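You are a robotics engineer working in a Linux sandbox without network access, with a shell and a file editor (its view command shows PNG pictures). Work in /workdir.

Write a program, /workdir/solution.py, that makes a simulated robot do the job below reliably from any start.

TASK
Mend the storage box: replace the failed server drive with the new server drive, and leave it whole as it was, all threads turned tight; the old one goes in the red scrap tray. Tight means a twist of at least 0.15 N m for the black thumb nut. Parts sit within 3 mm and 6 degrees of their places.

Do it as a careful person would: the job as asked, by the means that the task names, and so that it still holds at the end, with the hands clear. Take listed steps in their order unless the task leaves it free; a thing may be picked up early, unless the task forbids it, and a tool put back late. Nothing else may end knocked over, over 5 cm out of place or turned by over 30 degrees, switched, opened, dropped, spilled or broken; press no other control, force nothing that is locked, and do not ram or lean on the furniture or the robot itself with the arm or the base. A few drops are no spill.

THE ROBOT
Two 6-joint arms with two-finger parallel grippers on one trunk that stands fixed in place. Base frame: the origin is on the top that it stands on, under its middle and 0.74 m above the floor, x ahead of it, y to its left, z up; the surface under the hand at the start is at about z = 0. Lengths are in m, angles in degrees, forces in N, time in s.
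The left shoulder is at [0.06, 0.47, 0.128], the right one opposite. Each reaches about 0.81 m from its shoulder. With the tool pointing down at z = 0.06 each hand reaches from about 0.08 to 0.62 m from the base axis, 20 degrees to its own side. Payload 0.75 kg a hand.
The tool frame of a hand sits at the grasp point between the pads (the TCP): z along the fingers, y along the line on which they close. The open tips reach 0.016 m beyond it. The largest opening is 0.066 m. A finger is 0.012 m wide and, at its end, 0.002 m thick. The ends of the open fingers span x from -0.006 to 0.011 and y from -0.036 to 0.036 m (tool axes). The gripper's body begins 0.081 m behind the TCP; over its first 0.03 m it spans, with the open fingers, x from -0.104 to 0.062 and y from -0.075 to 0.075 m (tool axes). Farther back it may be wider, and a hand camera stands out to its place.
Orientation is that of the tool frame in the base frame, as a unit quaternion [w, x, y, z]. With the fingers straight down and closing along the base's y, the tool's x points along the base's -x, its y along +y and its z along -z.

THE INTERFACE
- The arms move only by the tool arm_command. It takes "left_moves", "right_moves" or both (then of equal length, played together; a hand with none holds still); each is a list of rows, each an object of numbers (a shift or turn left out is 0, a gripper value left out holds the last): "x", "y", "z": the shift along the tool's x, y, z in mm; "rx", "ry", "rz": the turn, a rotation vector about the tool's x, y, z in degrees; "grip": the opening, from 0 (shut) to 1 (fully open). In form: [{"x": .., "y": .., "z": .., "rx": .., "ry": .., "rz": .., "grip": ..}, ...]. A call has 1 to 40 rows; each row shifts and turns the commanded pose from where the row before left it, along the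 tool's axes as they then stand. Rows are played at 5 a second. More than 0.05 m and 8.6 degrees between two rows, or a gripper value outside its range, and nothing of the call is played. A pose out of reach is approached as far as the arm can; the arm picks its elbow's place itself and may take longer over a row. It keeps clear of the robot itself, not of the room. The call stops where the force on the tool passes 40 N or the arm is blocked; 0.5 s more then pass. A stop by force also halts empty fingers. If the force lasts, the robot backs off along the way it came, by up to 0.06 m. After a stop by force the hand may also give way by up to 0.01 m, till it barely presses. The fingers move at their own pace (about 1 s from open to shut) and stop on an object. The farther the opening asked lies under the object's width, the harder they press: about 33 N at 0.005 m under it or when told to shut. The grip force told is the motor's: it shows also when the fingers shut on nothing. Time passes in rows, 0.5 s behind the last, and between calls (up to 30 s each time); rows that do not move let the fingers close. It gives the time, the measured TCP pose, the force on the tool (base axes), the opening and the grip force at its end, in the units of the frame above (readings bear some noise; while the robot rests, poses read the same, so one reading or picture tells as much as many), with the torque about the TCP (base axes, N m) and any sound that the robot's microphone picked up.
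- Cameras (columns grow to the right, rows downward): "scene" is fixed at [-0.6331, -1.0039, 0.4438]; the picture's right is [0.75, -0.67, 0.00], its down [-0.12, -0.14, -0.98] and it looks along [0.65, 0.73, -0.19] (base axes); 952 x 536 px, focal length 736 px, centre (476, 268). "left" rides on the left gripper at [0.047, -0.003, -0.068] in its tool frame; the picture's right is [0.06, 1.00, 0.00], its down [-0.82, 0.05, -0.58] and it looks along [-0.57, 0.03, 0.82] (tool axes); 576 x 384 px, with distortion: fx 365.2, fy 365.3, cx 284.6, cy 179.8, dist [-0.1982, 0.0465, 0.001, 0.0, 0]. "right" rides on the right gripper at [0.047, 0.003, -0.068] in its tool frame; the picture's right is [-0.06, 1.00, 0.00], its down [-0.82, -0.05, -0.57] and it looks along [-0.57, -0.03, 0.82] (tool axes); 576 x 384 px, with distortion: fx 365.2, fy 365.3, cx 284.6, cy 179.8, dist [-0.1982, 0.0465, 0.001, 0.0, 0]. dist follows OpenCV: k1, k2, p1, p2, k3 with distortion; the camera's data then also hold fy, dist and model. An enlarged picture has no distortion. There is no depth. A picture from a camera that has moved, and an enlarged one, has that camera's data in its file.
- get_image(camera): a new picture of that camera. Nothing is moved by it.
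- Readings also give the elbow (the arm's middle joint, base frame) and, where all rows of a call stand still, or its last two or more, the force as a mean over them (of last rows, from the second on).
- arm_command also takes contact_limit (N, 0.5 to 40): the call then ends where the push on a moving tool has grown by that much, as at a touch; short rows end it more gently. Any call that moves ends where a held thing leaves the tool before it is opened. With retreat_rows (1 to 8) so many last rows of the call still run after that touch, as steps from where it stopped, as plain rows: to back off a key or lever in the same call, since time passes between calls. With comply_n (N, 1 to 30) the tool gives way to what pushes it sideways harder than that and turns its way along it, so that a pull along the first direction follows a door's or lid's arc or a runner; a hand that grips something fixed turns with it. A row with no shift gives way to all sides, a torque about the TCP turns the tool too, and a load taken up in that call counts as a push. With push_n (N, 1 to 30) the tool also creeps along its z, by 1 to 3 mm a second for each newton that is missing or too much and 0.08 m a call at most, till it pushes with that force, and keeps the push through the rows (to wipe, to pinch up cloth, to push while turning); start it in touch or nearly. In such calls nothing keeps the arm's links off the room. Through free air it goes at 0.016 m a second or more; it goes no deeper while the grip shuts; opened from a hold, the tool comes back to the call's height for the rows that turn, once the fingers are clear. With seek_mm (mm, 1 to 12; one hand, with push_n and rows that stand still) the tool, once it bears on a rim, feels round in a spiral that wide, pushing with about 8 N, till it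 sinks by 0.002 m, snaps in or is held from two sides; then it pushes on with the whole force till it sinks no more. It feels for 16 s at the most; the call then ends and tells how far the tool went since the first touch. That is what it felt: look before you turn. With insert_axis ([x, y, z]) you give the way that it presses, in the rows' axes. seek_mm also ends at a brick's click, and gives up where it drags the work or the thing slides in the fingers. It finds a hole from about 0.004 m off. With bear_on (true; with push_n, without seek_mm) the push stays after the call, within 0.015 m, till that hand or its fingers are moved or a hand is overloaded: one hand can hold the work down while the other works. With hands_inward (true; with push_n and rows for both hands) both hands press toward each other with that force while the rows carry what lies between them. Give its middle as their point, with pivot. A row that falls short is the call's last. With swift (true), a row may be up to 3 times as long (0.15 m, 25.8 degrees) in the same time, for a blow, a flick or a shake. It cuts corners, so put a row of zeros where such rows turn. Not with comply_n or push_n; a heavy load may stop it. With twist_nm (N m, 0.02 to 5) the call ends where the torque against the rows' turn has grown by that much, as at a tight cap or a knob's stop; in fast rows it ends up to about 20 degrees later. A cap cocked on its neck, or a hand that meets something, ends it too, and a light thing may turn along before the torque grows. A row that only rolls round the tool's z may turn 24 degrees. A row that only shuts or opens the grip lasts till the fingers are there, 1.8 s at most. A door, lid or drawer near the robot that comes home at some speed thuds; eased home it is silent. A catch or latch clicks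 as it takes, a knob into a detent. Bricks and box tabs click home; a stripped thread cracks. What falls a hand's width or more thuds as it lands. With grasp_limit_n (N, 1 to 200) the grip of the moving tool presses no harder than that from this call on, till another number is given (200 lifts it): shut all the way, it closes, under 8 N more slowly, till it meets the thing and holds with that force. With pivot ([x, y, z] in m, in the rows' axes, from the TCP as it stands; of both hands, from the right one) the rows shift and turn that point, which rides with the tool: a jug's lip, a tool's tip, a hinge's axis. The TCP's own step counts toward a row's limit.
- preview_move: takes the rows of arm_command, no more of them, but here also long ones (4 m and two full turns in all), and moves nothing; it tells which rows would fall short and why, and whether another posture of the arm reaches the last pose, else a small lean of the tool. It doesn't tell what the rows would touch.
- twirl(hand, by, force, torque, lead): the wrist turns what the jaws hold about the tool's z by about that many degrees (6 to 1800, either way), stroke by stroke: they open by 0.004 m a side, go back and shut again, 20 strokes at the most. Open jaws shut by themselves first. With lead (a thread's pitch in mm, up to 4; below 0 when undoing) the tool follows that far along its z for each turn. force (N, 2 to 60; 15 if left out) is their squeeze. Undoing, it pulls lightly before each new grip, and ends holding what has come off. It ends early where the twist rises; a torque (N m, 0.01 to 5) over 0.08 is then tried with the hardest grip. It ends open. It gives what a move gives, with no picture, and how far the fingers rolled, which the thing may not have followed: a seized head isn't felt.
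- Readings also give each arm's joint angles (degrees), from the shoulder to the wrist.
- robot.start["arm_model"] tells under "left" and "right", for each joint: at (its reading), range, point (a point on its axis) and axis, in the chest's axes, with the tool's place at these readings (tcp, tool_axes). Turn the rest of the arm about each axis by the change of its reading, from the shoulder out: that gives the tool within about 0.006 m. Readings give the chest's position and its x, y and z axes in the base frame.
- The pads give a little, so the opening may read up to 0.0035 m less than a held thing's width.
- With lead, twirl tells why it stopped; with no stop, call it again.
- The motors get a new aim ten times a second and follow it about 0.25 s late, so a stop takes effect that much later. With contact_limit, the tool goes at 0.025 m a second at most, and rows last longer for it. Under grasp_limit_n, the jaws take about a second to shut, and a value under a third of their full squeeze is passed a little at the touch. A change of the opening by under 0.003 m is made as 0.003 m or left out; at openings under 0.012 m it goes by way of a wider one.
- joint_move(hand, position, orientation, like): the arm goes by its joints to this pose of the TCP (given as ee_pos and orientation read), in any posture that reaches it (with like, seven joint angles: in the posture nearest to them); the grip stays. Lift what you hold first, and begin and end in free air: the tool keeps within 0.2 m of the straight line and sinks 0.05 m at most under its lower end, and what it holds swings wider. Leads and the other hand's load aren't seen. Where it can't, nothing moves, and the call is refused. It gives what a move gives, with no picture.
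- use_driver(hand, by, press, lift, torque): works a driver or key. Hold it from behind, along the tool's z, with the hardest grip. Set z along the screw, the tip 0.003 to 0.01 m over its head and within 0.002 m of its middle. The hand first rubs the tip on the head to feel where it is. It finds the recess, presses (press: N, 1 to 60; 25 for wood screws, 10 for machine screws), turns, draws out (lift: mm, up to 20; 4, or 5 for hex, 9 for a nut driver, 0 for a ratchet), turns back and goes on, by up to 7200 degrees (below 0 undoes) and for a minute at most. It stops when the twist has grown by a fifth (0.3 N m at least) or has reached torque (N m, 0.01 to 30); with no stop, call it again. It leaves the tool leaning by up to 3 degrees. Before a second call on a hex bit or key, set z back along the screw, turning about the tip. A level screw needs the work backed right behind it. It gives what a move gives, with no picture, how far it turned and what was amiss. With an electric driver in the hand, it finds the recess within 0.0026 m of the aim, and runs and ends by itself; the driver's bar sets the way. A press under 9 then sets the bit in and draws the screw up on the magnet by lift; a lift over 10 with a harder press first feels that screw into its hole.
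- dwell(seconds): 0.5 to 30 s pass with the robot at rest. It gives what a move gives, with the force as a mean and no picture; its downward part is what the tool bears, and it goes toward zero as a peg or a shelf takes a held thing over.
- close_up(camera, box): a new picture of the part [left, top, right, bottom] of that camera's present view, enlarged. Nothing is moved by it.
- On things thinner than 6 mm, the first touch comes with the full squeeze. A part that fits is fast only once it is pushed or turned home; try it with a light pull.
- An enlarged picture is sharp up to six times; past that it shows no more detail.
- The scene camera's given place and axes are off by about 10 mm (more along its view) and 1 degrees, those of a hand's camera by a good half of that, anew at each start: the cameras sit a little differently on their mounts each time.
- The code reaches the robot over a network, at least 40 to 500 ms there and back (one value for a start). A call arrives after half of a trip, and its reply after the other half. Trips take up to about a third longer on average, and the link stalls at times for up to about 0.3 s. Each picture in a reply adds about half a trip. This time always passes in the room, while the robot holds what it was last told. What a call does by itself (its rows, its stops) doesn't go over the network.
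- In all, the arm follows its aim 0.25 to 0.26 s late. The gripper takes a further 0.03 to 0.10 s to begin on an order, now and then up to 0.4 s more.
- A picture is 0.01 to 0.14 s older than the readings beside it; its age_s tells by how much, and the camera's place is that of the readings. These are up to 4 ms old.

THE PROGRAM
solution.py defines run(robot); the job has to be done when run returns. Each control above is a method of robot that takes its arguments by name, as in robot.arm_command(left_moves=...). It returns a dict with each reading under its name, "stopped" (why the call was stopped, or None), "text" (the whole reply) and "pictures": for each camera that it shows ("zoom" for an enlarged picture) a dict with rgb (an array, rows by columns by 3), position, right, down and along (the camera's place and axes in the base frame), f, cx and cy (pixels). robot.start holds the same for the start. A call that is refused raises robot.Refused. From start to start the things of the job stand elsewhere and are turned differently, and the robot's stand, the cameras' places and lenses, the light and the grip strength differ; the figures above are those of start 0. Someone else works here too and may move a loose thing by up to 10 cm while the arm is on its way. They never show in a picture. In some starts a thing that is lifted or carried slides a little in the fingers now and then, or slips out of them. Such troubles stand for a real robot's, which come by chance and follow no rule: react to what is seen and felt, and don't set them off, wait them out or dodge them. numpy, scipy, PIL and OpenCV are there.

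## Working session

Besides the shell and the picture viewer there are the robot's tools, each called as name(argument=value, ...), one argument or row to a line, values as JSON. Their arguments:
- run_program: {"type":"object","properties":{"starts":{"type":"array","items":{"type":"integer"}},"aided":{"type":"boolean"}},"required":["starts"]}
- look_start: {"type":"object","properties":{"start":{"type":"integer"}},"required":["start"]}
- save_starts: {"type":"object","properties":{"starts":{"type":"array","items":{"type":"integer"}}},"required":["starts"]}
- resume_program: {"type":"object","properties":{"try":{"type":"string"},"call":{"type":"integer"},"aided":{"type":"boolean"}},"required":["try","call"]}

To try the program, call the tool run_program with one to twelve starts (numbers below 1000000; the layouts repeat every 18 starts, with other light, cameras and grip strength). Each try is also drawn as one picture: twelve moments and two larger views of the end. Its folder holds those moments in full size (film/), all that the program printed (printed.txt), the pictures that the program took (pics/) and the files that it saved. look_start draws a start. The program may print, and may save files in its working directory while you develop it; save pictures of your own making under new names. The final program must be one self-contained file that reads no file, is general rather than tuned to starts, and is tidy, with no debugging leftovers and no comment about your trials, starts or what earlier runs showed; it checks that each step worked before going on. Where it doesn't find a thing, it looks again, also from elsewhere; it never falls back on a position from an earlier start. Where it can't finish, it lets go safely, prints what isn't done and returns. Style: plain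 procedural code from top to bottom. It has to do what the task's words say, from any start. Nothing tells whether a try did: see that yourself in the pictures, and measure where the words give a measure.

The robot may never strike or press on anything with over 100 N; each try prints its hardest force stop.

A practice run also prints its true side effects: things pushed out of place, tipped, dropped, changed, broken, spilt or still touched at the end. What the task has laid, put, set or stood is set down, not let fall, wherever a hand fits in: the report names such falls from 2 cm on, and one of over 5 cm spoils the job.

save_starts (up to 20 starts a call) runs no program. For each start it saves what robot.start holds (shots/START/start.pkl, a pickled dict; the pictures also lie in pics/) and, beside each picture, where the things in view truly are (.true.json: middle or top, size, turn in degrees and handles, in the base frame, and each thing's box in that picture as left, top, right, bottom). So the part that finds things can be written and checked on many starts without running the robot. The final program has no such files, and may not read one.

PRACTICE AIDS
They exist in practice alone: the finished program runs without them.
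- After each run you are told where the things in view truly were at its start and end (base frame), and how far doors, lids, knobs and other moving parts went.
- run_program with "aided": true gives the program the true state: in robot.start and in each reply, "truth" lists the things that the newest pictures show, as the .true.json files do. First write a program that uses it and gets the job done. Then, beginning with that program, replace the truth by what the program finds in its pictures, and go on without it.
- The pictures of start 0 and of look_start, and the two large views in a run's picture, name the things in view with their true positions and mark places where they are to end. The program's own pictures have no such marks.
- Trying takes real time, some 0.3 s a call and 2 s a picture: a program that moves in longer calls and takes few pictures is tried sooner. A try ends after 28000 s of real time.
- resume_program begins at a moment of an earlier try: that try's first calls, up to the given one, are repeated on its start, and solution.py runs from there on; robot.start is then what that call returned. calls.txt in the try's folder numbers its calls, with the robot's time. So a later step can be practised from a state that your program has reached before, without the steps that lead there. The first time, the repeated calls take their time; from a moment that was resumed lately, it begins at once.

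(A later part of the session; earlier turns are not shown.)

```bash
cd /workdir; wc -l dev/p*.py
```

```text
  128 dev/p1_geom.py
  115 dev/p2_model.py
  217 dev/p3_see.py
  151 dev/p4_filter.py
  176 dev/p5_move.py
  152 dev/p6_find.py
  226 dev/p7_plan.py
  507 dev/p8_skills.py
   92 dev/p9_job.py
   10 dev/plot.py
 1774 total
```

```bash
cd /workdir; cat dev/p8_skills.py
```

```text
# ---------------------------------------------------------------- looking

def survey(shift=0.0):
    """Take pictures all over the table from high above it."""
    pics = []
    for hand in SIDE:
        for k, (x, y) in enumerate(((0.26 - shift, 0.46), (0.38, 0.22 + shift), (0.16 + shift, 0.1))):
            for turn in (-135, -45, 45, 135)[::(-1)**k]:
                swing(hand, [upright(hand, [x, y * SIDE[hand], 0.32], turn + 600 * shift)], FULL_OPENING)
                pics.append(picture(hand))
        swing(hand, [rest_pose(hand)])
    return pics


def middle_of(name):
    """The middle of a part's upper half, and the distance from which it fits well into a picture."""
    corners = lattice(assembly(name), 1)
    low, high = corners.min(0), corners.max(0)
    return apply(where(name), low + (high - low) * [0.5, 0.5, 0.75]), 0.16 + 0.4 * (high - low)[:2].max()


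def look_at(hand, name, earlier=(), faces=0):
    """A picture of a part from where the hand sees most of it, and from another side than the earlier pictures.

    With faces, views along the part's x are preferred: they show the drives' labels.
    """
    if not riders(OTHER[hand]):
        park(OTHER[hand])
    target, distance = middle_of(name)
    sides = [unit(inv(pic["eye"])[:3, 3] - target) for pic in earlier if pic["hand"] == hand]

    def worth(T):
        side = unit((T @ S[hand]["mount"])[:3, 3] - target)
        new = min([0.8] + [np.linalg.norm(side - other) for other in sides])
        return edges_from(hand, T, name) * new * (1 + faces * (side @ where(name)[:3, 0])**2)

    poses = viewpoints(hand, target, distance, (-15, 5, 25))
    if not poses:
        return []
    travel(hand, max(poses, key=worth), FULL_OPENING)
    return [picture(hand)]


def nearer_hands(name):
    return sorted(SIDE, key=lambda hand: np.linalg.norm(where(name)[:3, 3] - shoulder(hand)))


def locate(name, hand=None):
    """Find a part where it was last seen, else round about there, else anywhere on the table."""
    hand = hand or nearer_hands(name)[0]
    seated = S["parts"][name]["owner"] == "chassis"
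    name = "chassis" if seated else name
    loosen(name, [3, 3, 0.2, 0.1, 0.1, 2])
    pics, feet = [], (0, 0.004) if "drive" in name else (0,)
    for looker in (hand, hand, OTHER[hand]):
        new = look_at(looker, name, pics)
        pics += new
        if new and (see(new[0], name, 0.72) or len(pics) > 1 and identify(name, pics, feet)):
            return
    for looker in SIDE:
        park(looker)
    if not identify(name, pics + survey(), feet):
        raise Trouble("the %s can't be found" % name)


def watch(hand, name):
    """Bring the other hand to where it sees both the box and the part that is held over it, from the side."""
    other, target = OTHER[hand], apply(where("chassis"), [0, 0, 0.14])

    def worth(T):
        across = abs(unit((T @ S[other]["mount"])[:3, 3] - target) @ where("chassis")[:3, 1])
        return edges_from(other, T, name) * edges_from(other, T, "chassis")**0.5 * (0.1 + across**2)

    poses = viewpoints(other, target, 0.27, (10, 25, 40, 55))
    if poses:
        travel(other, max(poses, key=worth), FULL_OPENING)
    return [hand] + [other] * bool(poses)


def check_hold(name, hands):
    """Measure anew how a part sits in the fingers; the cameras of these hands look at it, and at the box if it is near."""
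    hand = S["parts"][name]["owner"]
    pics = [picture(looker) for looker in hands]
    near = np.linalg.norm(where(name)[:2, 3] - where("chassis")[:2, 3]) < 0.12
    before = best = (-1, S["x"], S["P"])
    for slip, trust in ((0.7, 1), (4, 0.96)):
        S["x"], S["P"] = before[1].copy(), before[2].copy()
        give(name, hand, slip)
        matched = trust * sum(found["count"] for found in [see(pic, name, 0.6) for pic in pics] if found)
        if matched > best[0]:
            best = (matched, S["x"], S["P"])
    S["x"], S["P"] = best[1:]
    loosen("chassis", [0.4, 0.4, 0, 0, 0, 0.15])
    for pic in pics if near else ():
        see(pic, "chassis", 0.6)


def give(name, hand, slip):
    """Allow for a held part having slid in the plane of the pads, and turned about the line between them."""
    k, T = S["block"][name], S["parts"][name]["pose"]
    ways = np.array([offset(T, nudge(e) @ T) for e in np.diag([1, 0.1, 1, 0.15, 1.5, 0.15]) * 0.01]) * 100 * slip
    S["P"][np.ix_(k, k)] += ways.T @ ways


# ---------------------------------------------------------------- taking and setting down

def carrying(name, pose):
    """The tool pose that puts a held part at a pose."""
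    return pose @ inv(S["parts"][name]["pose"] @ nudge(value(name)))


def glance(hand, name, least):
    """Tell whether a part shows right under the hand, and refine its place."""
    pic, seated = picture(hand), S["parts"][name]["owner"] == "chassis"
    loosen("chassis" if seated else name, [1, 1, 0, 0, 0, 0.5])
    return any([seated and see(pic, "chassis"), see(pic, name, least)])


def reach_for(hand, name, hold):
    """Bring the open fingers round a part, looking on the way; close by, the hand's shadow hides some of its edges."""
    def grasp(height=0.0):
        return raised(where(name) @ hold, height)

    park(OTHER[hand])
    travel(hand, lifted(hand, grasp(), grasp()[2, 3] + 0.05), GRIP[name]["opening"])
    for height, least in ((0.022, 0.55), (0, 0.48), (None, 0.4)):
        if not glance(hand, name, least):
            raise Trouble("the %s isn't where it was" % name)
        if height is not None:
            line(hand, grasp(height), 8)
            settle(hand, lambda: grasp(height), [1, 1, 2 if height else 1, 0.7, 0.7, 1], tries=5)


def close_on(hand, name):
    set_grip(hand, 0)
    if not holding(hand, name):
        set_grip(hand, GRIP[name]["opening"])
        raise Trouble("the fingers didn't close on the " + name)


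def pull(hand, name, start, forces):
    """Pull a part straight up from the tool pose start, harder and harder; tells whether it came along."""
    q = readings_for(hand, start)
    for force in forces:
        S["heard"], free_rise = "", gap(forward(hand, q + leaning_on(hand, [0, 0, force])), forward(hand, q))[2]
        stopped, rise = bear(hand, q, force), gap(where(hand), start)[2]
        trace('pull', force, gap(where(hand), start), 'of %.0f' % free_rise, S["reply"][hand + "_contact_force"], S[hand]["width"])
        if not holding(hand, name):
            return False
        if S["heard"] or rise > 0.6 * free_rise:
            bear(hand, readings_for(hand, raised(start, rise / 1000)), 0)
            return True
        if stopped:
            break
    bear(hand, q, 0)
    return False


def hold_down(hand, T):
    """Lean on the box with the shut fingertips, at the tool pose T in the box's frame."""
    for k in range(3):
        (line if k else travel)(hand, run_up(where("chassis") @ T)[k], opening=0)
        see(picture(hand), "chassis", 0.6)
    settle(hand, lambda: run_up(where("chassis") @ T)[-1], [1.5, 1.5, 4, 2, 2, 2], tries=4)
    line(hand, raised(where("chassis") @ T, -0.004), 3, free=False, contact_limit=6)
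    bear(hand, S[hand]["q"], -30)
    trace('held down', offset(where("chassis") @ T, where(hand)), S["reply"][hand + "_contact_force"])


def unplug(hand, name):
    """Pull a drive off its plug; if that takes more than the box weighs, the other hand holds the box down."""
    start, held, other = where(hand), inv(where(hand)) @ where(name), OTHER[hand]
    free = pull(hand, name, start, (10, 14, 18))
    T = None if free or not holding(hand, name) else pressing_pose(other)
    if T is not None:
        hold_down(other, inv(where("chassis")) @ T)
        free = pull(hand, name, start, (24, 29, 34, 39, 44))
        bear(other, S[other]["q"], 0)
        for pose in run_up(T)[::-2]:
            line(other, pose, 10, free=False)
        park(other)
    if not free:
        S["barred"] = [(hand, name, "chassis")] * (T is None and holding(hand, name))
        set_grip(hand, GRIP[name]["opening"])
        line(hand, raised(where(hand), 0.04), 8)
        raise Trouble("the %s doesn't come free" % name)
    put(name, held, [1, 0.3, 1, 0.4, 1, 0.4], hand)


def pick(hand, name, hold):
    """Take a part and lift it clear of where it was."""
    seated = S["parts"][name]["owner"] == "chassis"
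    reach_for(hand, name, hold)
    close_on(hand, name)
    start = where(hand)
    if seated and "drive" in name:
        unplug(hand, name)
    else:
        hand_to(name, hand, [0.4, 0.4, 0.4, 0.4, 0.4, 0.4])
    line(hand, raised(start, GRIP[name]["lift"] if seated else 0.04), 5)
    check_hold(name, [hand])


def let_go(hand, name, owner=None):
    """Open the fingers and draw them straight up off a part."""
    hand_to(name, owner, [0.7, 0.7, 1, 0.5, 0.5, 0.5])
    set_grip(hand, GRIP[name]["opening"])
    line(hand, lifted(hand, where(hand), where(hand)[2, 3] + 0.045), 8)


def set_down(hand, name, pose):
    travel(hand, carrying(name, raised(pose, 0.04)))
    check_hold(name, [hand])
    line(hand, carrying(name, raised(pose, 0.008)), 8)
    settle(hand, lambda: carrying(name, raised(pose, 0.008)), [3, 3, 1.5, 0.8, 0.8, 3], tries=4)
    line(hand, carrying(name, raised(pose, -0.0015)), 3, free=False, contact_limit=12)
    let_go(hand, name)
    put(name, flat(*where(name)[:2, 3], heading(where(name)), pose[2, 3]), [1.5, 1.5, 0.5, 0.2, 0.2, 1])
    see(picture(hand), name)


def lay_aside(hand, name, goals=()):
    set_down(hand, name, free_spot(hand, name, goals))


def fetch(name, goals):
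    """Take a part with a hand that reaches one of the goals(), if need be by way of the table; gives hand and goal."""
    for _ in range(2):
        choice = choose_grasp(name, where(name), goals())
        locate(name, choice and choice[0])
        choice = choose_grasp(name, where(name), goals())
        if choice:
            pick(choice[0], name, choice[1])
            return choice[0], choice[2]
        choice = choose_grasp(name, where(name))
        if not choice:
            break
        pick(choice[0], name, choice[1])
        lay_aside(choice[0], name, goals())
    raise Trouble("the %s is out of reach" % name)


def seat_of(name, height=0.0):
    return where("chassis") @ raised(S["seat"][name], height)


def off_seat(name):
    """How far a part lies from its seat."""
    return offset(seat_of(name), where(name))


def feel_about(hand, T, force, width):
    """Lean on what lies under the tool pose T and rub to and fro, so that a hole finds its rod."""
    out = unit((T[:3, 3] - shoulder(hand)) * [1, 1, 0])
    side, lean = np.cross([0, 0, 1], out), leaning_on(hand, [0, 0, -force])
    path = [readings_for(hand, T), readings_for(hand, T) + lean]
    for k in range(1, 33):
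        shift = min(1, k / 8) * np.sin(k * np.pi / 2) * out + np.interp(k, [0, 8, 24, 32], [0, 1, -1, 0]) * side
        path.append(readings_for(hand, frame(width * shift) @ T) + lean)
    play(hand, path, free=False)


# ---------------------------------------------------------------- the steps of the job

def take_off(name):
    """Lift the hood, the fan bridge or the clamp bar off the rods and lay it on the table."""
    if S["parts"][name]["owner"] != "chassis":
        return locate(name)
    hand, _ = fetch(name, tuple)
    lay_aside(hand, name)


def put_on(name):
    """Thread the clamp bar, the fan bridge or the hood onto the rods and let it down to its seat."""
    hand, _ = fetch(name, lambda: [seat_of(name)])
    tips, holes = ON_RODS[name], [[s * ROD, 0, 0.155 - S["seat"][name][2, 3] - ON_RODS[name]] for s in BOTH]

    def over(height):
        return carrying(name, seat_of(name, height))

    def sunk():
        return 0.155 - apply(inv(where("chassis")) @ where(name), holes)[:, 2].max()

    travel(hand, over(GRIP[name]["lift"]))
    lookers = watch(hand, name)
    check_hold(name, lookers)
    settle(hand, lambda: over(GRIP[name]["lift"]), [2, 2, 5, 1, 1, 0.7], tries=4)
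    for attempt in range(6):
        line(hand, over(tips + 0.005), 6, free=False)
        check_hold(name, lookers)
        settle(hand, lambda: over(tips + 0.003), [0.8, 0.8, 1.5, 0.6, 0.4, 0.3], tries=6)
        feel_about(hand, over(tips), 2.5 + 0.3 * attempt, 0.002 + 0.0004 * attempt)
        line(hand, over(tips - 0.003), 2, free=False)
        check_hold(name, lookers)
        if sunk() > 0.0015:
            break
    else:
        line(hand, over(GRIP[name]["lift"]), 6, free=False)
        park(OTHER[hand])
        raise Trouble("the %s doesn't go onto the rods" % name)
    line(hand, over(-0.001), 3, free=False, contact_limit=12)
    let_go(hand, name, "chassis")
    confirm_seat(name, lookers)


def confirm_seat(name, lookers):
    """Check that a part has come all the way down, where rods or guides centre it; from then on it counts as seated."""
    loosen(name, [1, 1, 2, 1, 1, 0.5])
    loosen("chassis", [1, 1, 0, 0, 0, 0.4])
    pics = [picture(looker) for looker in lookers]
    seen = [(see(pic, "chassis"), see(pic, name, 0.6))[1] for pic in pics]
    if not any(seen) or (np.abs(off_seat(name)) > [6, 6, 2.5, 2, 1.5, 3]).any():
        raise Trouble("the %s isn't in its place" % name)
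    absorb("chassis", name, ORIGIN, S["seat"][name], np.diag([1, 1, 1, 1, 1, 4.0]))
    put(name, S["seat"][name], SEATED, "chassis")


def grip_nut(hand, name, turn):
    """Turn the open fingers back round a nut, till the wrist stands at turn, centre them on it and shut them."""
    def grasp():
        return upright(hand, apply(where(name), [0, 0, GRIP[name]["height"]]), turn)

    set_grip(hand, 0.036)
    roll(hand, S[hand]["q"][5] * SIDE[hand] - readings_for(hand, grasp())[5] * SIDE[hand])
    glance(hand, name, 0.5)
    settle(hand, grasp, [0.8, 0.8, 1, 0.6, 0.6, 6], tries=5)
    close_on(hand, name)


def turn_nut(hand, name, turn, pause=0):
    torque = roll(hand, turn, pause)
    part = S["parts"][name]
    part["pose"] = raised(part["pose"], -PITCH * turn / 360)
    part["pose"][2, 3] = np.clip(part["pose"][2, 3], 0.151, 0.156)
    return torque


def comes_off(hand):
    """Pull lightly at a nut, again and again; one that its thread still holds is left as it was."""
    start, q = where(hand), S[hand]["q"]
    for force in (2, 2, 3, 3, 3):
        rise = gap(where(hand), start)[2] / 1000
        play(hand, [readings_for(hand, raised(start, rise + 0.0015)) + leaning_on(hand, [0, 0, force])], free=False)
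        trace('pull', force, gap(where(hand), start)[:3], S["reply"][hand + "_contact_force"])
        if gap(where(hand), start)[2] > 3.5:
            return True
    play(hand, [q], free=False)
    return False


def reach_for_nut(name, turn):
    """Bring a hand round a nut that is on its rod; gives that hand."""
    choice = choose_grasp(name, where(name))
    locate(name, choice and choice[0])
    choice = choose_grasp(name, where(name))
    if not choice:
        raise Trouble("the %s is out of reach" % name)
    grasp = upright(choice[0], apply(where(name), [0, 0, GRIP[name]["height"]]), turn)
    reach_for(choice[0], name, inv(where(name)) @ grasp)
    return choice[0]


def unscrew(name):
    """Undo a thumb nut and lay it on the table."""
    if S["parts"][name]["owner"] != "chassis":
        return locate(name)
    hand = reach_for_nut(name, -STROKE / 2)
    for _ in range(16):
        grip_nut(hand, name, -STROKE / 2)
        turn_nut(hand, name, -STROKE)
        if S["parts"][name]["pose"][2, 3] > 0.1545 and holding(hand, name) and comes_off(hand):
            break
    else:
        raise Trouble("the %s doesn't come off" % name)
    put(name, inv(raised(downward(ORIGIN, 0), GRIP[name]["height"])), [1, 0.3, 1, 0.5, 0.5, 0], hand)
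    line(hand, raised(where(hand), GRIP[name]["lift"]), 5)
    lay_aside(hand, name)


def start_nut(name):
    """Set a thumb nut on its rod and turn it till the thread holds it; gives the hand that is still on it."""
    hand, _ = fetch(name, lambda: [seat_of(name) @ flat(0, 0, yaw) for yaw in range(0, 360, 60)])

    def over(height):
        T = upright(hand, seat_of(name, 0.006 + height)[:3, 3], STROKE / 2)
        return frame(-T[:3, :3] @ (inv(where(hand)) @ where(name))[:3, 3]) @ T

    travel(hand, over(0.02))
    for attempt in range(5):
        check_hold(name, [hand])
        line(hand, over(0.004), 5)
        settle(hand, lambda: over(0.003), [0.6, 0.6, 1.5, 0.6, 0.6, 6], tries=6)
        line(hand, over(0), free=False)
        play(hand, [readings_for(hand, over(-0.0005)) + leaning_on(hand, [0, 0, -3])], free=False)
        trace('nut down', off_seat(name), S["reply"][hand + "_contact_force"])
        if attempt:
            feel_about(hand, over(-0.0005), 3, 0.001 + 0.0005 * attempt)
        roll(hand, STROKE)
        if not comes_off(hand):
            put(name, raised(S["seat"][name], 0.0045), SEATED, "chassis")
            return hand
        line(hand, raised(where(hand), 0.012), 5)
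        swing(hand, [over(0.015)])
    raise Trouble("the %s doesn't take the thread" % name)


def screw_on(name):
    """Put a thumb nut on its rod and turn it till the twist has risen enough over that of the free thread."""
    hand = reach_for_nut(name, STROKE / 2) if S["parts"][name]["owner"] == "chassis" else start_nut(name)
    running, enough, rises = S["running"].setdefault((hand, name), []), TIGHT, [0, 0]
    for _ in range(16):
        grip_nut(hand, name, STROKE / 2)
        turned, peak = 0, 0
        while turned < STROKE:
            step = 10 if max(rises[-4:]) > 0.07 else 100 if S["parts"][name]["pose"][2, 3] > 0.1522 else 30
            step = min(step, STROKE - turned)
            twist, turned = turn_nut(hand, name, step, 2), turned + step
            running += [min(twist, 0.15)] * (len(running) < 12)
            rises.append(twist - np.median(running))
            peak = max(peak, rises[-1])
            trace('twist %s %d %d %.2f %.2f w %.4f' % (name, _, turned, twist, rises[-1], S[hand]["width"]))
            if sorted(rises)[-3] > enough:  # single readings are noisy
                set_grip(hand, GRIP[name]["opening"])
                line(hand, raised(where(hand), 0.04), 8)
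                return confirm_seat(name, [hand])
            if S[hand]["width"] < 0.0207 or peak > max(0.15, rises[-1] + 0.12):  # the fingers slide: grip anew
                enough = max(enough - 0.015, 0.18)
                break
    raise Trouble("the %s doesn't get tight" % name)


def find_failed_drive():
    """Tell the bay of the drive with the red stripe, and which way the drives' labels face."""
    pics, stripe = [], [[0, y, 0.1] for y in np.linspace(-0.025, 0.025, 9)]
    for hand in nearer_hands("chassis") * 3:
        for pic in look_at(hand, "chassis", pics, 20 * bool(pics)):
            see(pic, "chassis")
            pics.append(dict(pic, eye=inv(where(hand + " camera"))))
        red = [count_colour(pics, apply(where(bay), stripe), "red")[1].sum() for bay in BAYS]
        label = dark_share(BAYS[0], -1, pics) - dark_share(BAYS[-1], 1, pics)
        trace('red', red, 'label', label)
        if sorted(red)[-1] > 6 + 2 * sorted(red)[-2] and abs(label) > 0.25:
            break
    else:
        raise Trouble("the failed drive can't be told from the others")
    for bay in BAYS:
        S["seat"][bay] = SEAT[bay] @ flat(0, 0, 180 * (label < 0))
        put(bay, S["seat"][bay], SEATED, "chassis")
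    bay = BAYS[int(np.argmax(red))]
    del S["parts"][bay]
    S["seat"]["old drive"] = S["seat"]["new drive"] = S["seat"][bay]
    put("old drive", S["seat"][bay], SEATED, "chassis")


def tray_spots():
    return [where("tray") @ flat(x, y, yaw, 0.004)
            for x, y in ((0, 0), (-0.02, -0.035), (-0.02, 0.035), (0.02, -0.035), (0.02, 0.035)) for yaw in range(0, 360, 45)]


def scrap_old_drive():
    """Pull the failed drive and stand it in the tray."""
    locate("tray")
    hand, spot = fetch("old drive", tray_spots)
    spot = inv(where("tray")) @ spot
    travel(hand, carrying("old drive", where("tray") @ raised(spot, 0.05)))
    if not see(picture(hand), "tray", 0.6):
        raise Trouble("the tray isn't where it was")
    set_down(hand, "old drive", where("tray") @ spot)


def fit_new_drive():
    """Slide the new drive into the empty bay and press it home."""
    name = "new drive"
    hand, _ = fetch(name, lambda: [seat_of(name)])

    def over(height):
        return carrying(name, seat_of(name, height))

    travel(hand, over(GRIP[name]["lift"]))
    lookers = watch(hand, name)
    heights = [GRIP[name]["lift"], 0.065]
    for attempt in range(5):
        for height in heights:
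            line(hand, over(height), 8, free=False)
            check_hold(name, lookers)
            settle(hand, lambda: over(height), [1, 1, 4, 0.7, 0.7, 1], [0, 0, 0.1], tries=5)
        S["heard"] = ""
        line(hand, over(0.002), 5, free=False, contact_limit=12 + 2 * attempt)
        if off_seat(name)[2] < 6:
            break
        heights = [off_seat(name)[2] / 1000 + 0.006]
    else:
        line(hand, over(GRIP[name]["lift"]), 6, free=False)
        raise Trouble("the new drive doesn't go into its bay")
    for force in (12, 18, 24, 30, 35, 40, 45):
        stopped = bear(hand, readings_for(hand, over(0)), -force)
        trace('push', force, off_seat(name), S["reply"][hand + "_contact_force"], S["heard"])
        if S["heard"] or stopped:
            break
    snapped = bool(S["heard"])
    bear(hand, readings_for(hand, over(0)), 0)
    let_go(hand, name, "chassis")
    confirm_seat(name, lookers)
    if not snapped:
        raise Trouble("the new drive hasn't snapped home")
```

```bash
cd /workdir; cat dev/p1_geom.py dev/p2_model.py
```

```text
"""Replace the failed drive of the storage box and put the box together again.

The hand cameras do all the finding. Every picture is matched against edge models of the parts, and a
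Kalman filter keeps both the places of the parts and the errors of the arms' readings up to date.
Lengths are in metres and angles in degrees; small offsets are six numbers in millimetres and degrees.
"""
import itertools

import cv2
import numpy as np
from scipy.spatial.transform import Rotation

SIDE = {"left": 1, "right": -1}
OTHER = {"left": "right", "right": "left"}
UPPER_ARM, FOREARM, HAND, ELBOW_BEND = 0.30594, 0.3, 0.1998, 11.31
JOINT_LOW = np.array([-100, -95, 27, -150, 12, -171])
JOINT_HIGH = np.array([100, 66, 165, 150, 122, 171])
ORIGIN = np.zeros(3)

S = {}  # all that the program knows during a run


class Trouble(Exception):
    """A step could not be done."""


# ---------------------------------------------------------------- geometry

def rot(vector):
    return cv2.Rodrigues(np.radians(np.asarray(vector, float)))[0]


def rotvec(R):
    return Rotation.from_matrix(R).as_rotvec(degrees=True)


def frame(place=ORIGIN, R=None):
    T = np.eye(4)
    T[:3, 3] = place
    if R is not None:
        T[:3, :3] = R
    return T


def flat(x, y, yaw, z=0.0):
    return frame([x, y, z], rot([0, 0, yaw]))


def inv(T):
    return frame(-T[:3, :3].T @ T[:3, 3], T[:3, :3].T)


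def apply(T, points):
    return np.asarray(points, float) @ T[:3, :3].T + T[:3, 3]


def unit(v):
    return v / (np.linalg.norm(v, axis=-1, keepdims=True) + 1e-12)


def heading(T):
    return np.degrees(np.arctan2(T[1, 0], T[0, 0]))


def raised(T, height):
    return frame([0, 0, height]) @ T


def gap(A, B):
    """How far A lies from B, in base axes."""
    return np.r_[(A[:3, 3] - B[:3, 3]) * 1000, rotvec(A[:3, :3] @ B[:3, :3].T)]


def nudge(x, centre=ORIGIN):
    """The small motion x, turning about centre."""
    R = rot(x[3:])
    return frame(centre - R @ centre + np.asarray(x[:3]) / 1000, R)


def offset(A, B, centre=ORIGIN):
    """The nudge that takes A to B, in A's axes."""
    M = inv(A) @ B
    return np.r_[(apply(M, centre) - centre) * 1000, rotvec(M[:3, :3])]


def between(A, B, share):
    turn = rotvec(A[:3, :3].T @ B[:3, :3])
    return frame(A[:3, 3] + share * (B[:3, 3] - A[:3, 3]), A[:3, :3] @ rot(share * turn))


def downward(place, yaw, lean=0.0):
    """A tool pose with the camera looking toward yaw; lean swings the wrist back to the camera's side."""
    return frame(place, rot([0, 0, yaw]) @ rot([0, -lean, 0]) @ np.diag([-1, 1, -1]))


def shoulder(hand):
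    return np.array([0.06, 0.47 * SIDE[hand], 0.128])


def forward(hand, q):
    s = SIDE[hand]
    R = rot([0, 0, -s * q[0]])
    p = shoulder(hand) + R @ rot([0, q[1] + ELBOW_BEND, 0]) @ [0, 0, UPPER_ARM]
    R = R @ rot([0, q[1] + q[2], 0])
    p = p + R @ [0, 0, FOREARM]
    R = R @ rot([0, 0, -s * q[3]]) @ rot([0, q[4], 0]) @ rot([0, 0, -s * q[5]])
    return frame(p + R @ [0, 0, HAND], R)


def inverse(hand, T):
    """Joint angles, elbow up, for a tool pose; the arm is stretched toward a pose that is too far."""
    s = SIDE[hand]
    w = T[:3, 3] - HAND * T[:3, 2] - shoulder(hand)
    d = np.clip(np.linalg.norm(w), 0.05, UPPER_ARM + FOREARM - 1e-5)
    base = -s * np.degrees(np.arctan2(w[1], w[0]))
    slope = np.degrees(np.arctan2(np.hypot(w[0], w[1]), w[2]))
    upper = slope - np.degrees(np.arccos((UPPER_ARM**2 + d * d - FOREARM**2) / (2 * UPPER_ARM * d)))
    fore = slope + np.degrees(np.arccos((FOREARM**2 + d * d - UPPER_ARM**2) / (2 * FOREARM * d)))
    M = (rot([0, 0, -s * base]) @ rot([0, fore, 0])).T @ T[:3, :3]
    wrist = np.degrees([-s * np.arctan2(M[1, 2], M[0, 2]), np.arccos(np.clip(M[2, 2], -1, 1)),
                        -s * np.arctan2(M[2, 1], -M[2, 0])])
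    return np.r_[base, upper - ELBOW_BEND, fore - upper + ELBOW_BEND, wrist]


def joint_jacobian(hand, q):
    T = forward(hand, q)
    return np.array([gap(forward(hand, q + e), T) * 100 for e in np.eye(6) * 0.01]).T


# ---------------------------------------------------------------- models of the parts, in millimetres
# The box's frame: x along it, to the right for one who faces its front; y to its back; z up from the table.

TONE = {"dark": 0.1, "blue": 0.4, "red": 0.4, "orange": 0.45, "grey": 0.5, "table": 0.6, "light": 0.9}
FINGER = np.array([[15.1, 26.3, -28], [8.6, -0.23, 15], [-2.7, 0.33, 16.4], [-16.7, 3.43, -33]]) / 1000
KNUCKLE = np.array([[-24, 5, -58], [-10, 60, -60], [22, 60, -50], [22, 45, -28]]) / 1000
FIT_FLOOR = np.array([0.15, 0.15, 0.15, 0.08, 0.08, 0.08])  # no match is trusted further than this
DEPTH_FLOOR = 0.005  # nor, along the line of sight, further than this share of the distance
ROD = 0.09


def box(x0, x1, y0, y1, z0, z1, colour):
    return "box", np.array([min(x0, x1), min(y0, y1), z0, max(x0, x1), max(y0, y1), z1]) / 1000, colour


def lump(*sizes):
    """A box with rounded edges: it hides things, but its outline is too vague to measure by."""
    return ("lump",) + box(*sizes)[1:]


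def cylinder(x, y, radius, z0, z1, colour):
    return "cylinder", np.array([x, y, radius, z0, z1]) / 1000, colour


def disc(x, y, radius, z, colour):
    return "disc", np.array([x, y, radius, z - 0.02, z + 0.02]) / 1000, colour


def basin(x, y, wall, floor, height, colour):
    return ([box(-x, x, (y - wall) * s, y * s, 0, height, colour) for s in BOTH]
            + [box((x - wall) * s, x * s, -y, y, 0, height, colour) for s in BOTH]
            + [box(1 - x, x - 1, 1 - y, y - 1, 0, floor, colour)])


def drive(stripe):
    return [box(-7.5, 7.5, -35, 35, 0, 100, "dark"), box(7.4, 7.55, -35, 35, 0, 99.9, "grey"),
            box(-6.1, 6.1, -31, 31, 99.9, 100.05, stripe)]


def gripper(opening):
    y = 500 * opening
    fingers = [box(-x, x, -y - wide, y + wide, z0, z1, "dark") for x, wide, z0, z1 in ((24, 33, -81, -20), (14, 21, -20, 0), (11, 9, 0, 16))]
    rail, wrist = box(-42, 42, -75, 75, -115, -78, "dark"), box(-45, 45, -45, 45, -230, -115, "dark")
    return fingers + [rail, wrist, box(-108, -30, -30, 30, -165, -90, "dark"), box(25, 66, -22, 22, -100, -60, "dark")]


def shifted(solids, T):
    """The solids of a part that sits squarely at T."""
    moved = []
    for kind, g, colour in solids:
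        if len(g) == 6:
            corners = apply(frame(T[:3, 3], np.round(T[:3, :3])), g.reshape(2, 3))
            moved.append((kind, np.r_[corners.min(0), corners.max(0)], colour))
        else:
            moved.append((kind, np.r_[apply(T, [g[0], g[1], 0])[:2], g[2], g[3:] + T[2, 3]], colour))
    return moved


def bounds(solid):
    g = solid[1]
    return g.reshape(2, 3) if len(g) == 6 else np.array([np.r_[g[:2] - g[2], g[3]], np.r_[g[:2] + g[2], g[4]]])


def lattice(solids, step):
    """Points that fill the solids, about a step apart."""
    return np.vstack([list(itertools.product(*[np.linspace(a, b, int((b - a) / step) + 2) for a, b in bounds(solid).T]))
                      for solid in solids])


BOTH = (1, -1)
NUTS, BAYS = ("left nut", "right nut"), ("drive 1", "drive 2", "drive 3", "drive 4")
MODEL = {
    "chassis": [box(-109.8, 109.8, -51.7, 51.7, 0, 67.5, "dark")] + [cylinder(90 * s, 0, 2.5, 67.5, 156.5, "grey") for s in BOTH],
    "hood": [box(-110, 110, -52, 52, 0, 83, "light"), lump(-36, 36, -8, 8, 101, 112, "dark")]
            + [lump(24 * s, 36 * s, -7.5, 7.5, 83, 101, "dark") for s in BOTH],
    "bridge": [box(-100, 100, -26, 26, 0, 3, "light")]
              + [box(1.2 * s, 50.6 * s, -24.8, 24.8, 3, 17.5, "dark") for s in BOTH]
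              + [disc(26 * s, 0, 5.3, 17.6, "light") for s in BOTH] + [cylinder(90 * s, 0, 7.9, 3, 18, "light") for s in BOTH],
    "bar": [box(-100, 100, -12, 12, 2, 14, "orange")],
    "tray": basin(70, 85, 5, 4, 35, "red"),
    "holder": [box(-22, 22, -50, 50, 0, 4, "dark"), box(-12, 12, -40, 40, 4, 30, "dark")],
    "old drive": drive("red"),
    **{name: drive("blue") for name in BAYS + ("new drive",)},
    **{name: [cylinder(0, 0, 11.9, 2.5, 15, "dark")] for name in NUTS},
}
SEAT = {"hood": frame([0, 0, 0.068]), "bridge": frame([0, 0, 0.130]), "bar": frame([0, 0, 0.116]),
        "left nut": frame([-ROD, 0, 0.151]), "right nut": frame([ROD, 0, 0.151]),
        **{name: frame([0.036 * k - 0.054, 0, 0.016]) for k, name in enumerate(BAYS)}}

FULL_OPENING = 0.066
GRIPPER, FOREARM_SHAPE = gripper(FULL_OPENING), [box(-35, 35, -35, 35, -300, 30, "dark")]
GRIPPER_POINTS, FOREARM_POINTS = lattice(GRIPPER, 0.03), lattice(FOREARM_SHAPE, 0.04)

# How each part is taken: the grasp point's height over its foot, the tool's turns and leans, how far aside of the middle
# it may be held at need, the opening before the grip, the width in it, and the lift that frees the part from the box.
GRIP = {
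    "hood": dict(height=0.103, turns=(0, 180), leans=(0, 10, 20, 30, -10), aside=0, opening=0.045, width=0.0147, lift=0.10),
    "bridge": dict(height=0.0195, turns=(0, 180), leans=(0, 10, -10), aside=0.026, opening=0.066, width=0.05, lift=0.04),
    "bar": dict(height=0.0185, turns=(0, 180), leans=(0, 10, -10), aside=0.06, opening=0.04, width=0.023, lift=0.055),
    **{name: dict(height=0.096, turns=(90, -90), leans=(0, 10, 20, 30, -10), aside=0, opening=0.024, width=0.0145, lift=0.11)
       for name in ("old drive", "new drive")},
    **{name: dict(height=0.0195, turns=range(0, 360, 30), leans=(0,), aside=0, opening=0.04, width=0.022, lift=0.02)
       for name in NUTS},
}
PAD = 0.01  # how far beyond the TCP the pads bear on a part
FULL_TRAY = [box(-45, 45, -70, 70, 0, 105, "red")]  # the room that the old drive may take up in the tray
OPEN_POINTS = {name: lattice(gripper(grip["opening"]), 0.025) for name, grip in GRIP.items()}
ON_RODS = {"bar": 0.039, "bridge": 0.027, "hood": 0.008}  # how far over its seat each would lie on the rods' tips
STROKE, PITCH, TIGHT = 300, 0.0008, 0.235  # the twist aimed at has a margin over the 0.15 N m asked for

SLACK = np.array([0.04, 0.03, 0.04, 0.1, 0.07, 0.1])
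STIFFNESS = np.array([0.75, 4.4, 3.6, 0.9, 1.9, 0.31])
FIXED, SEATED = np.zeros(6), np.array([0.4, 0.4, 0.2, 0.1, 0.1, 0.2])
AREA, CELL, HIGHEST = np.array([[-0.15, -1.0], [0.75, 1.0]]), 0.005, 0.28
```

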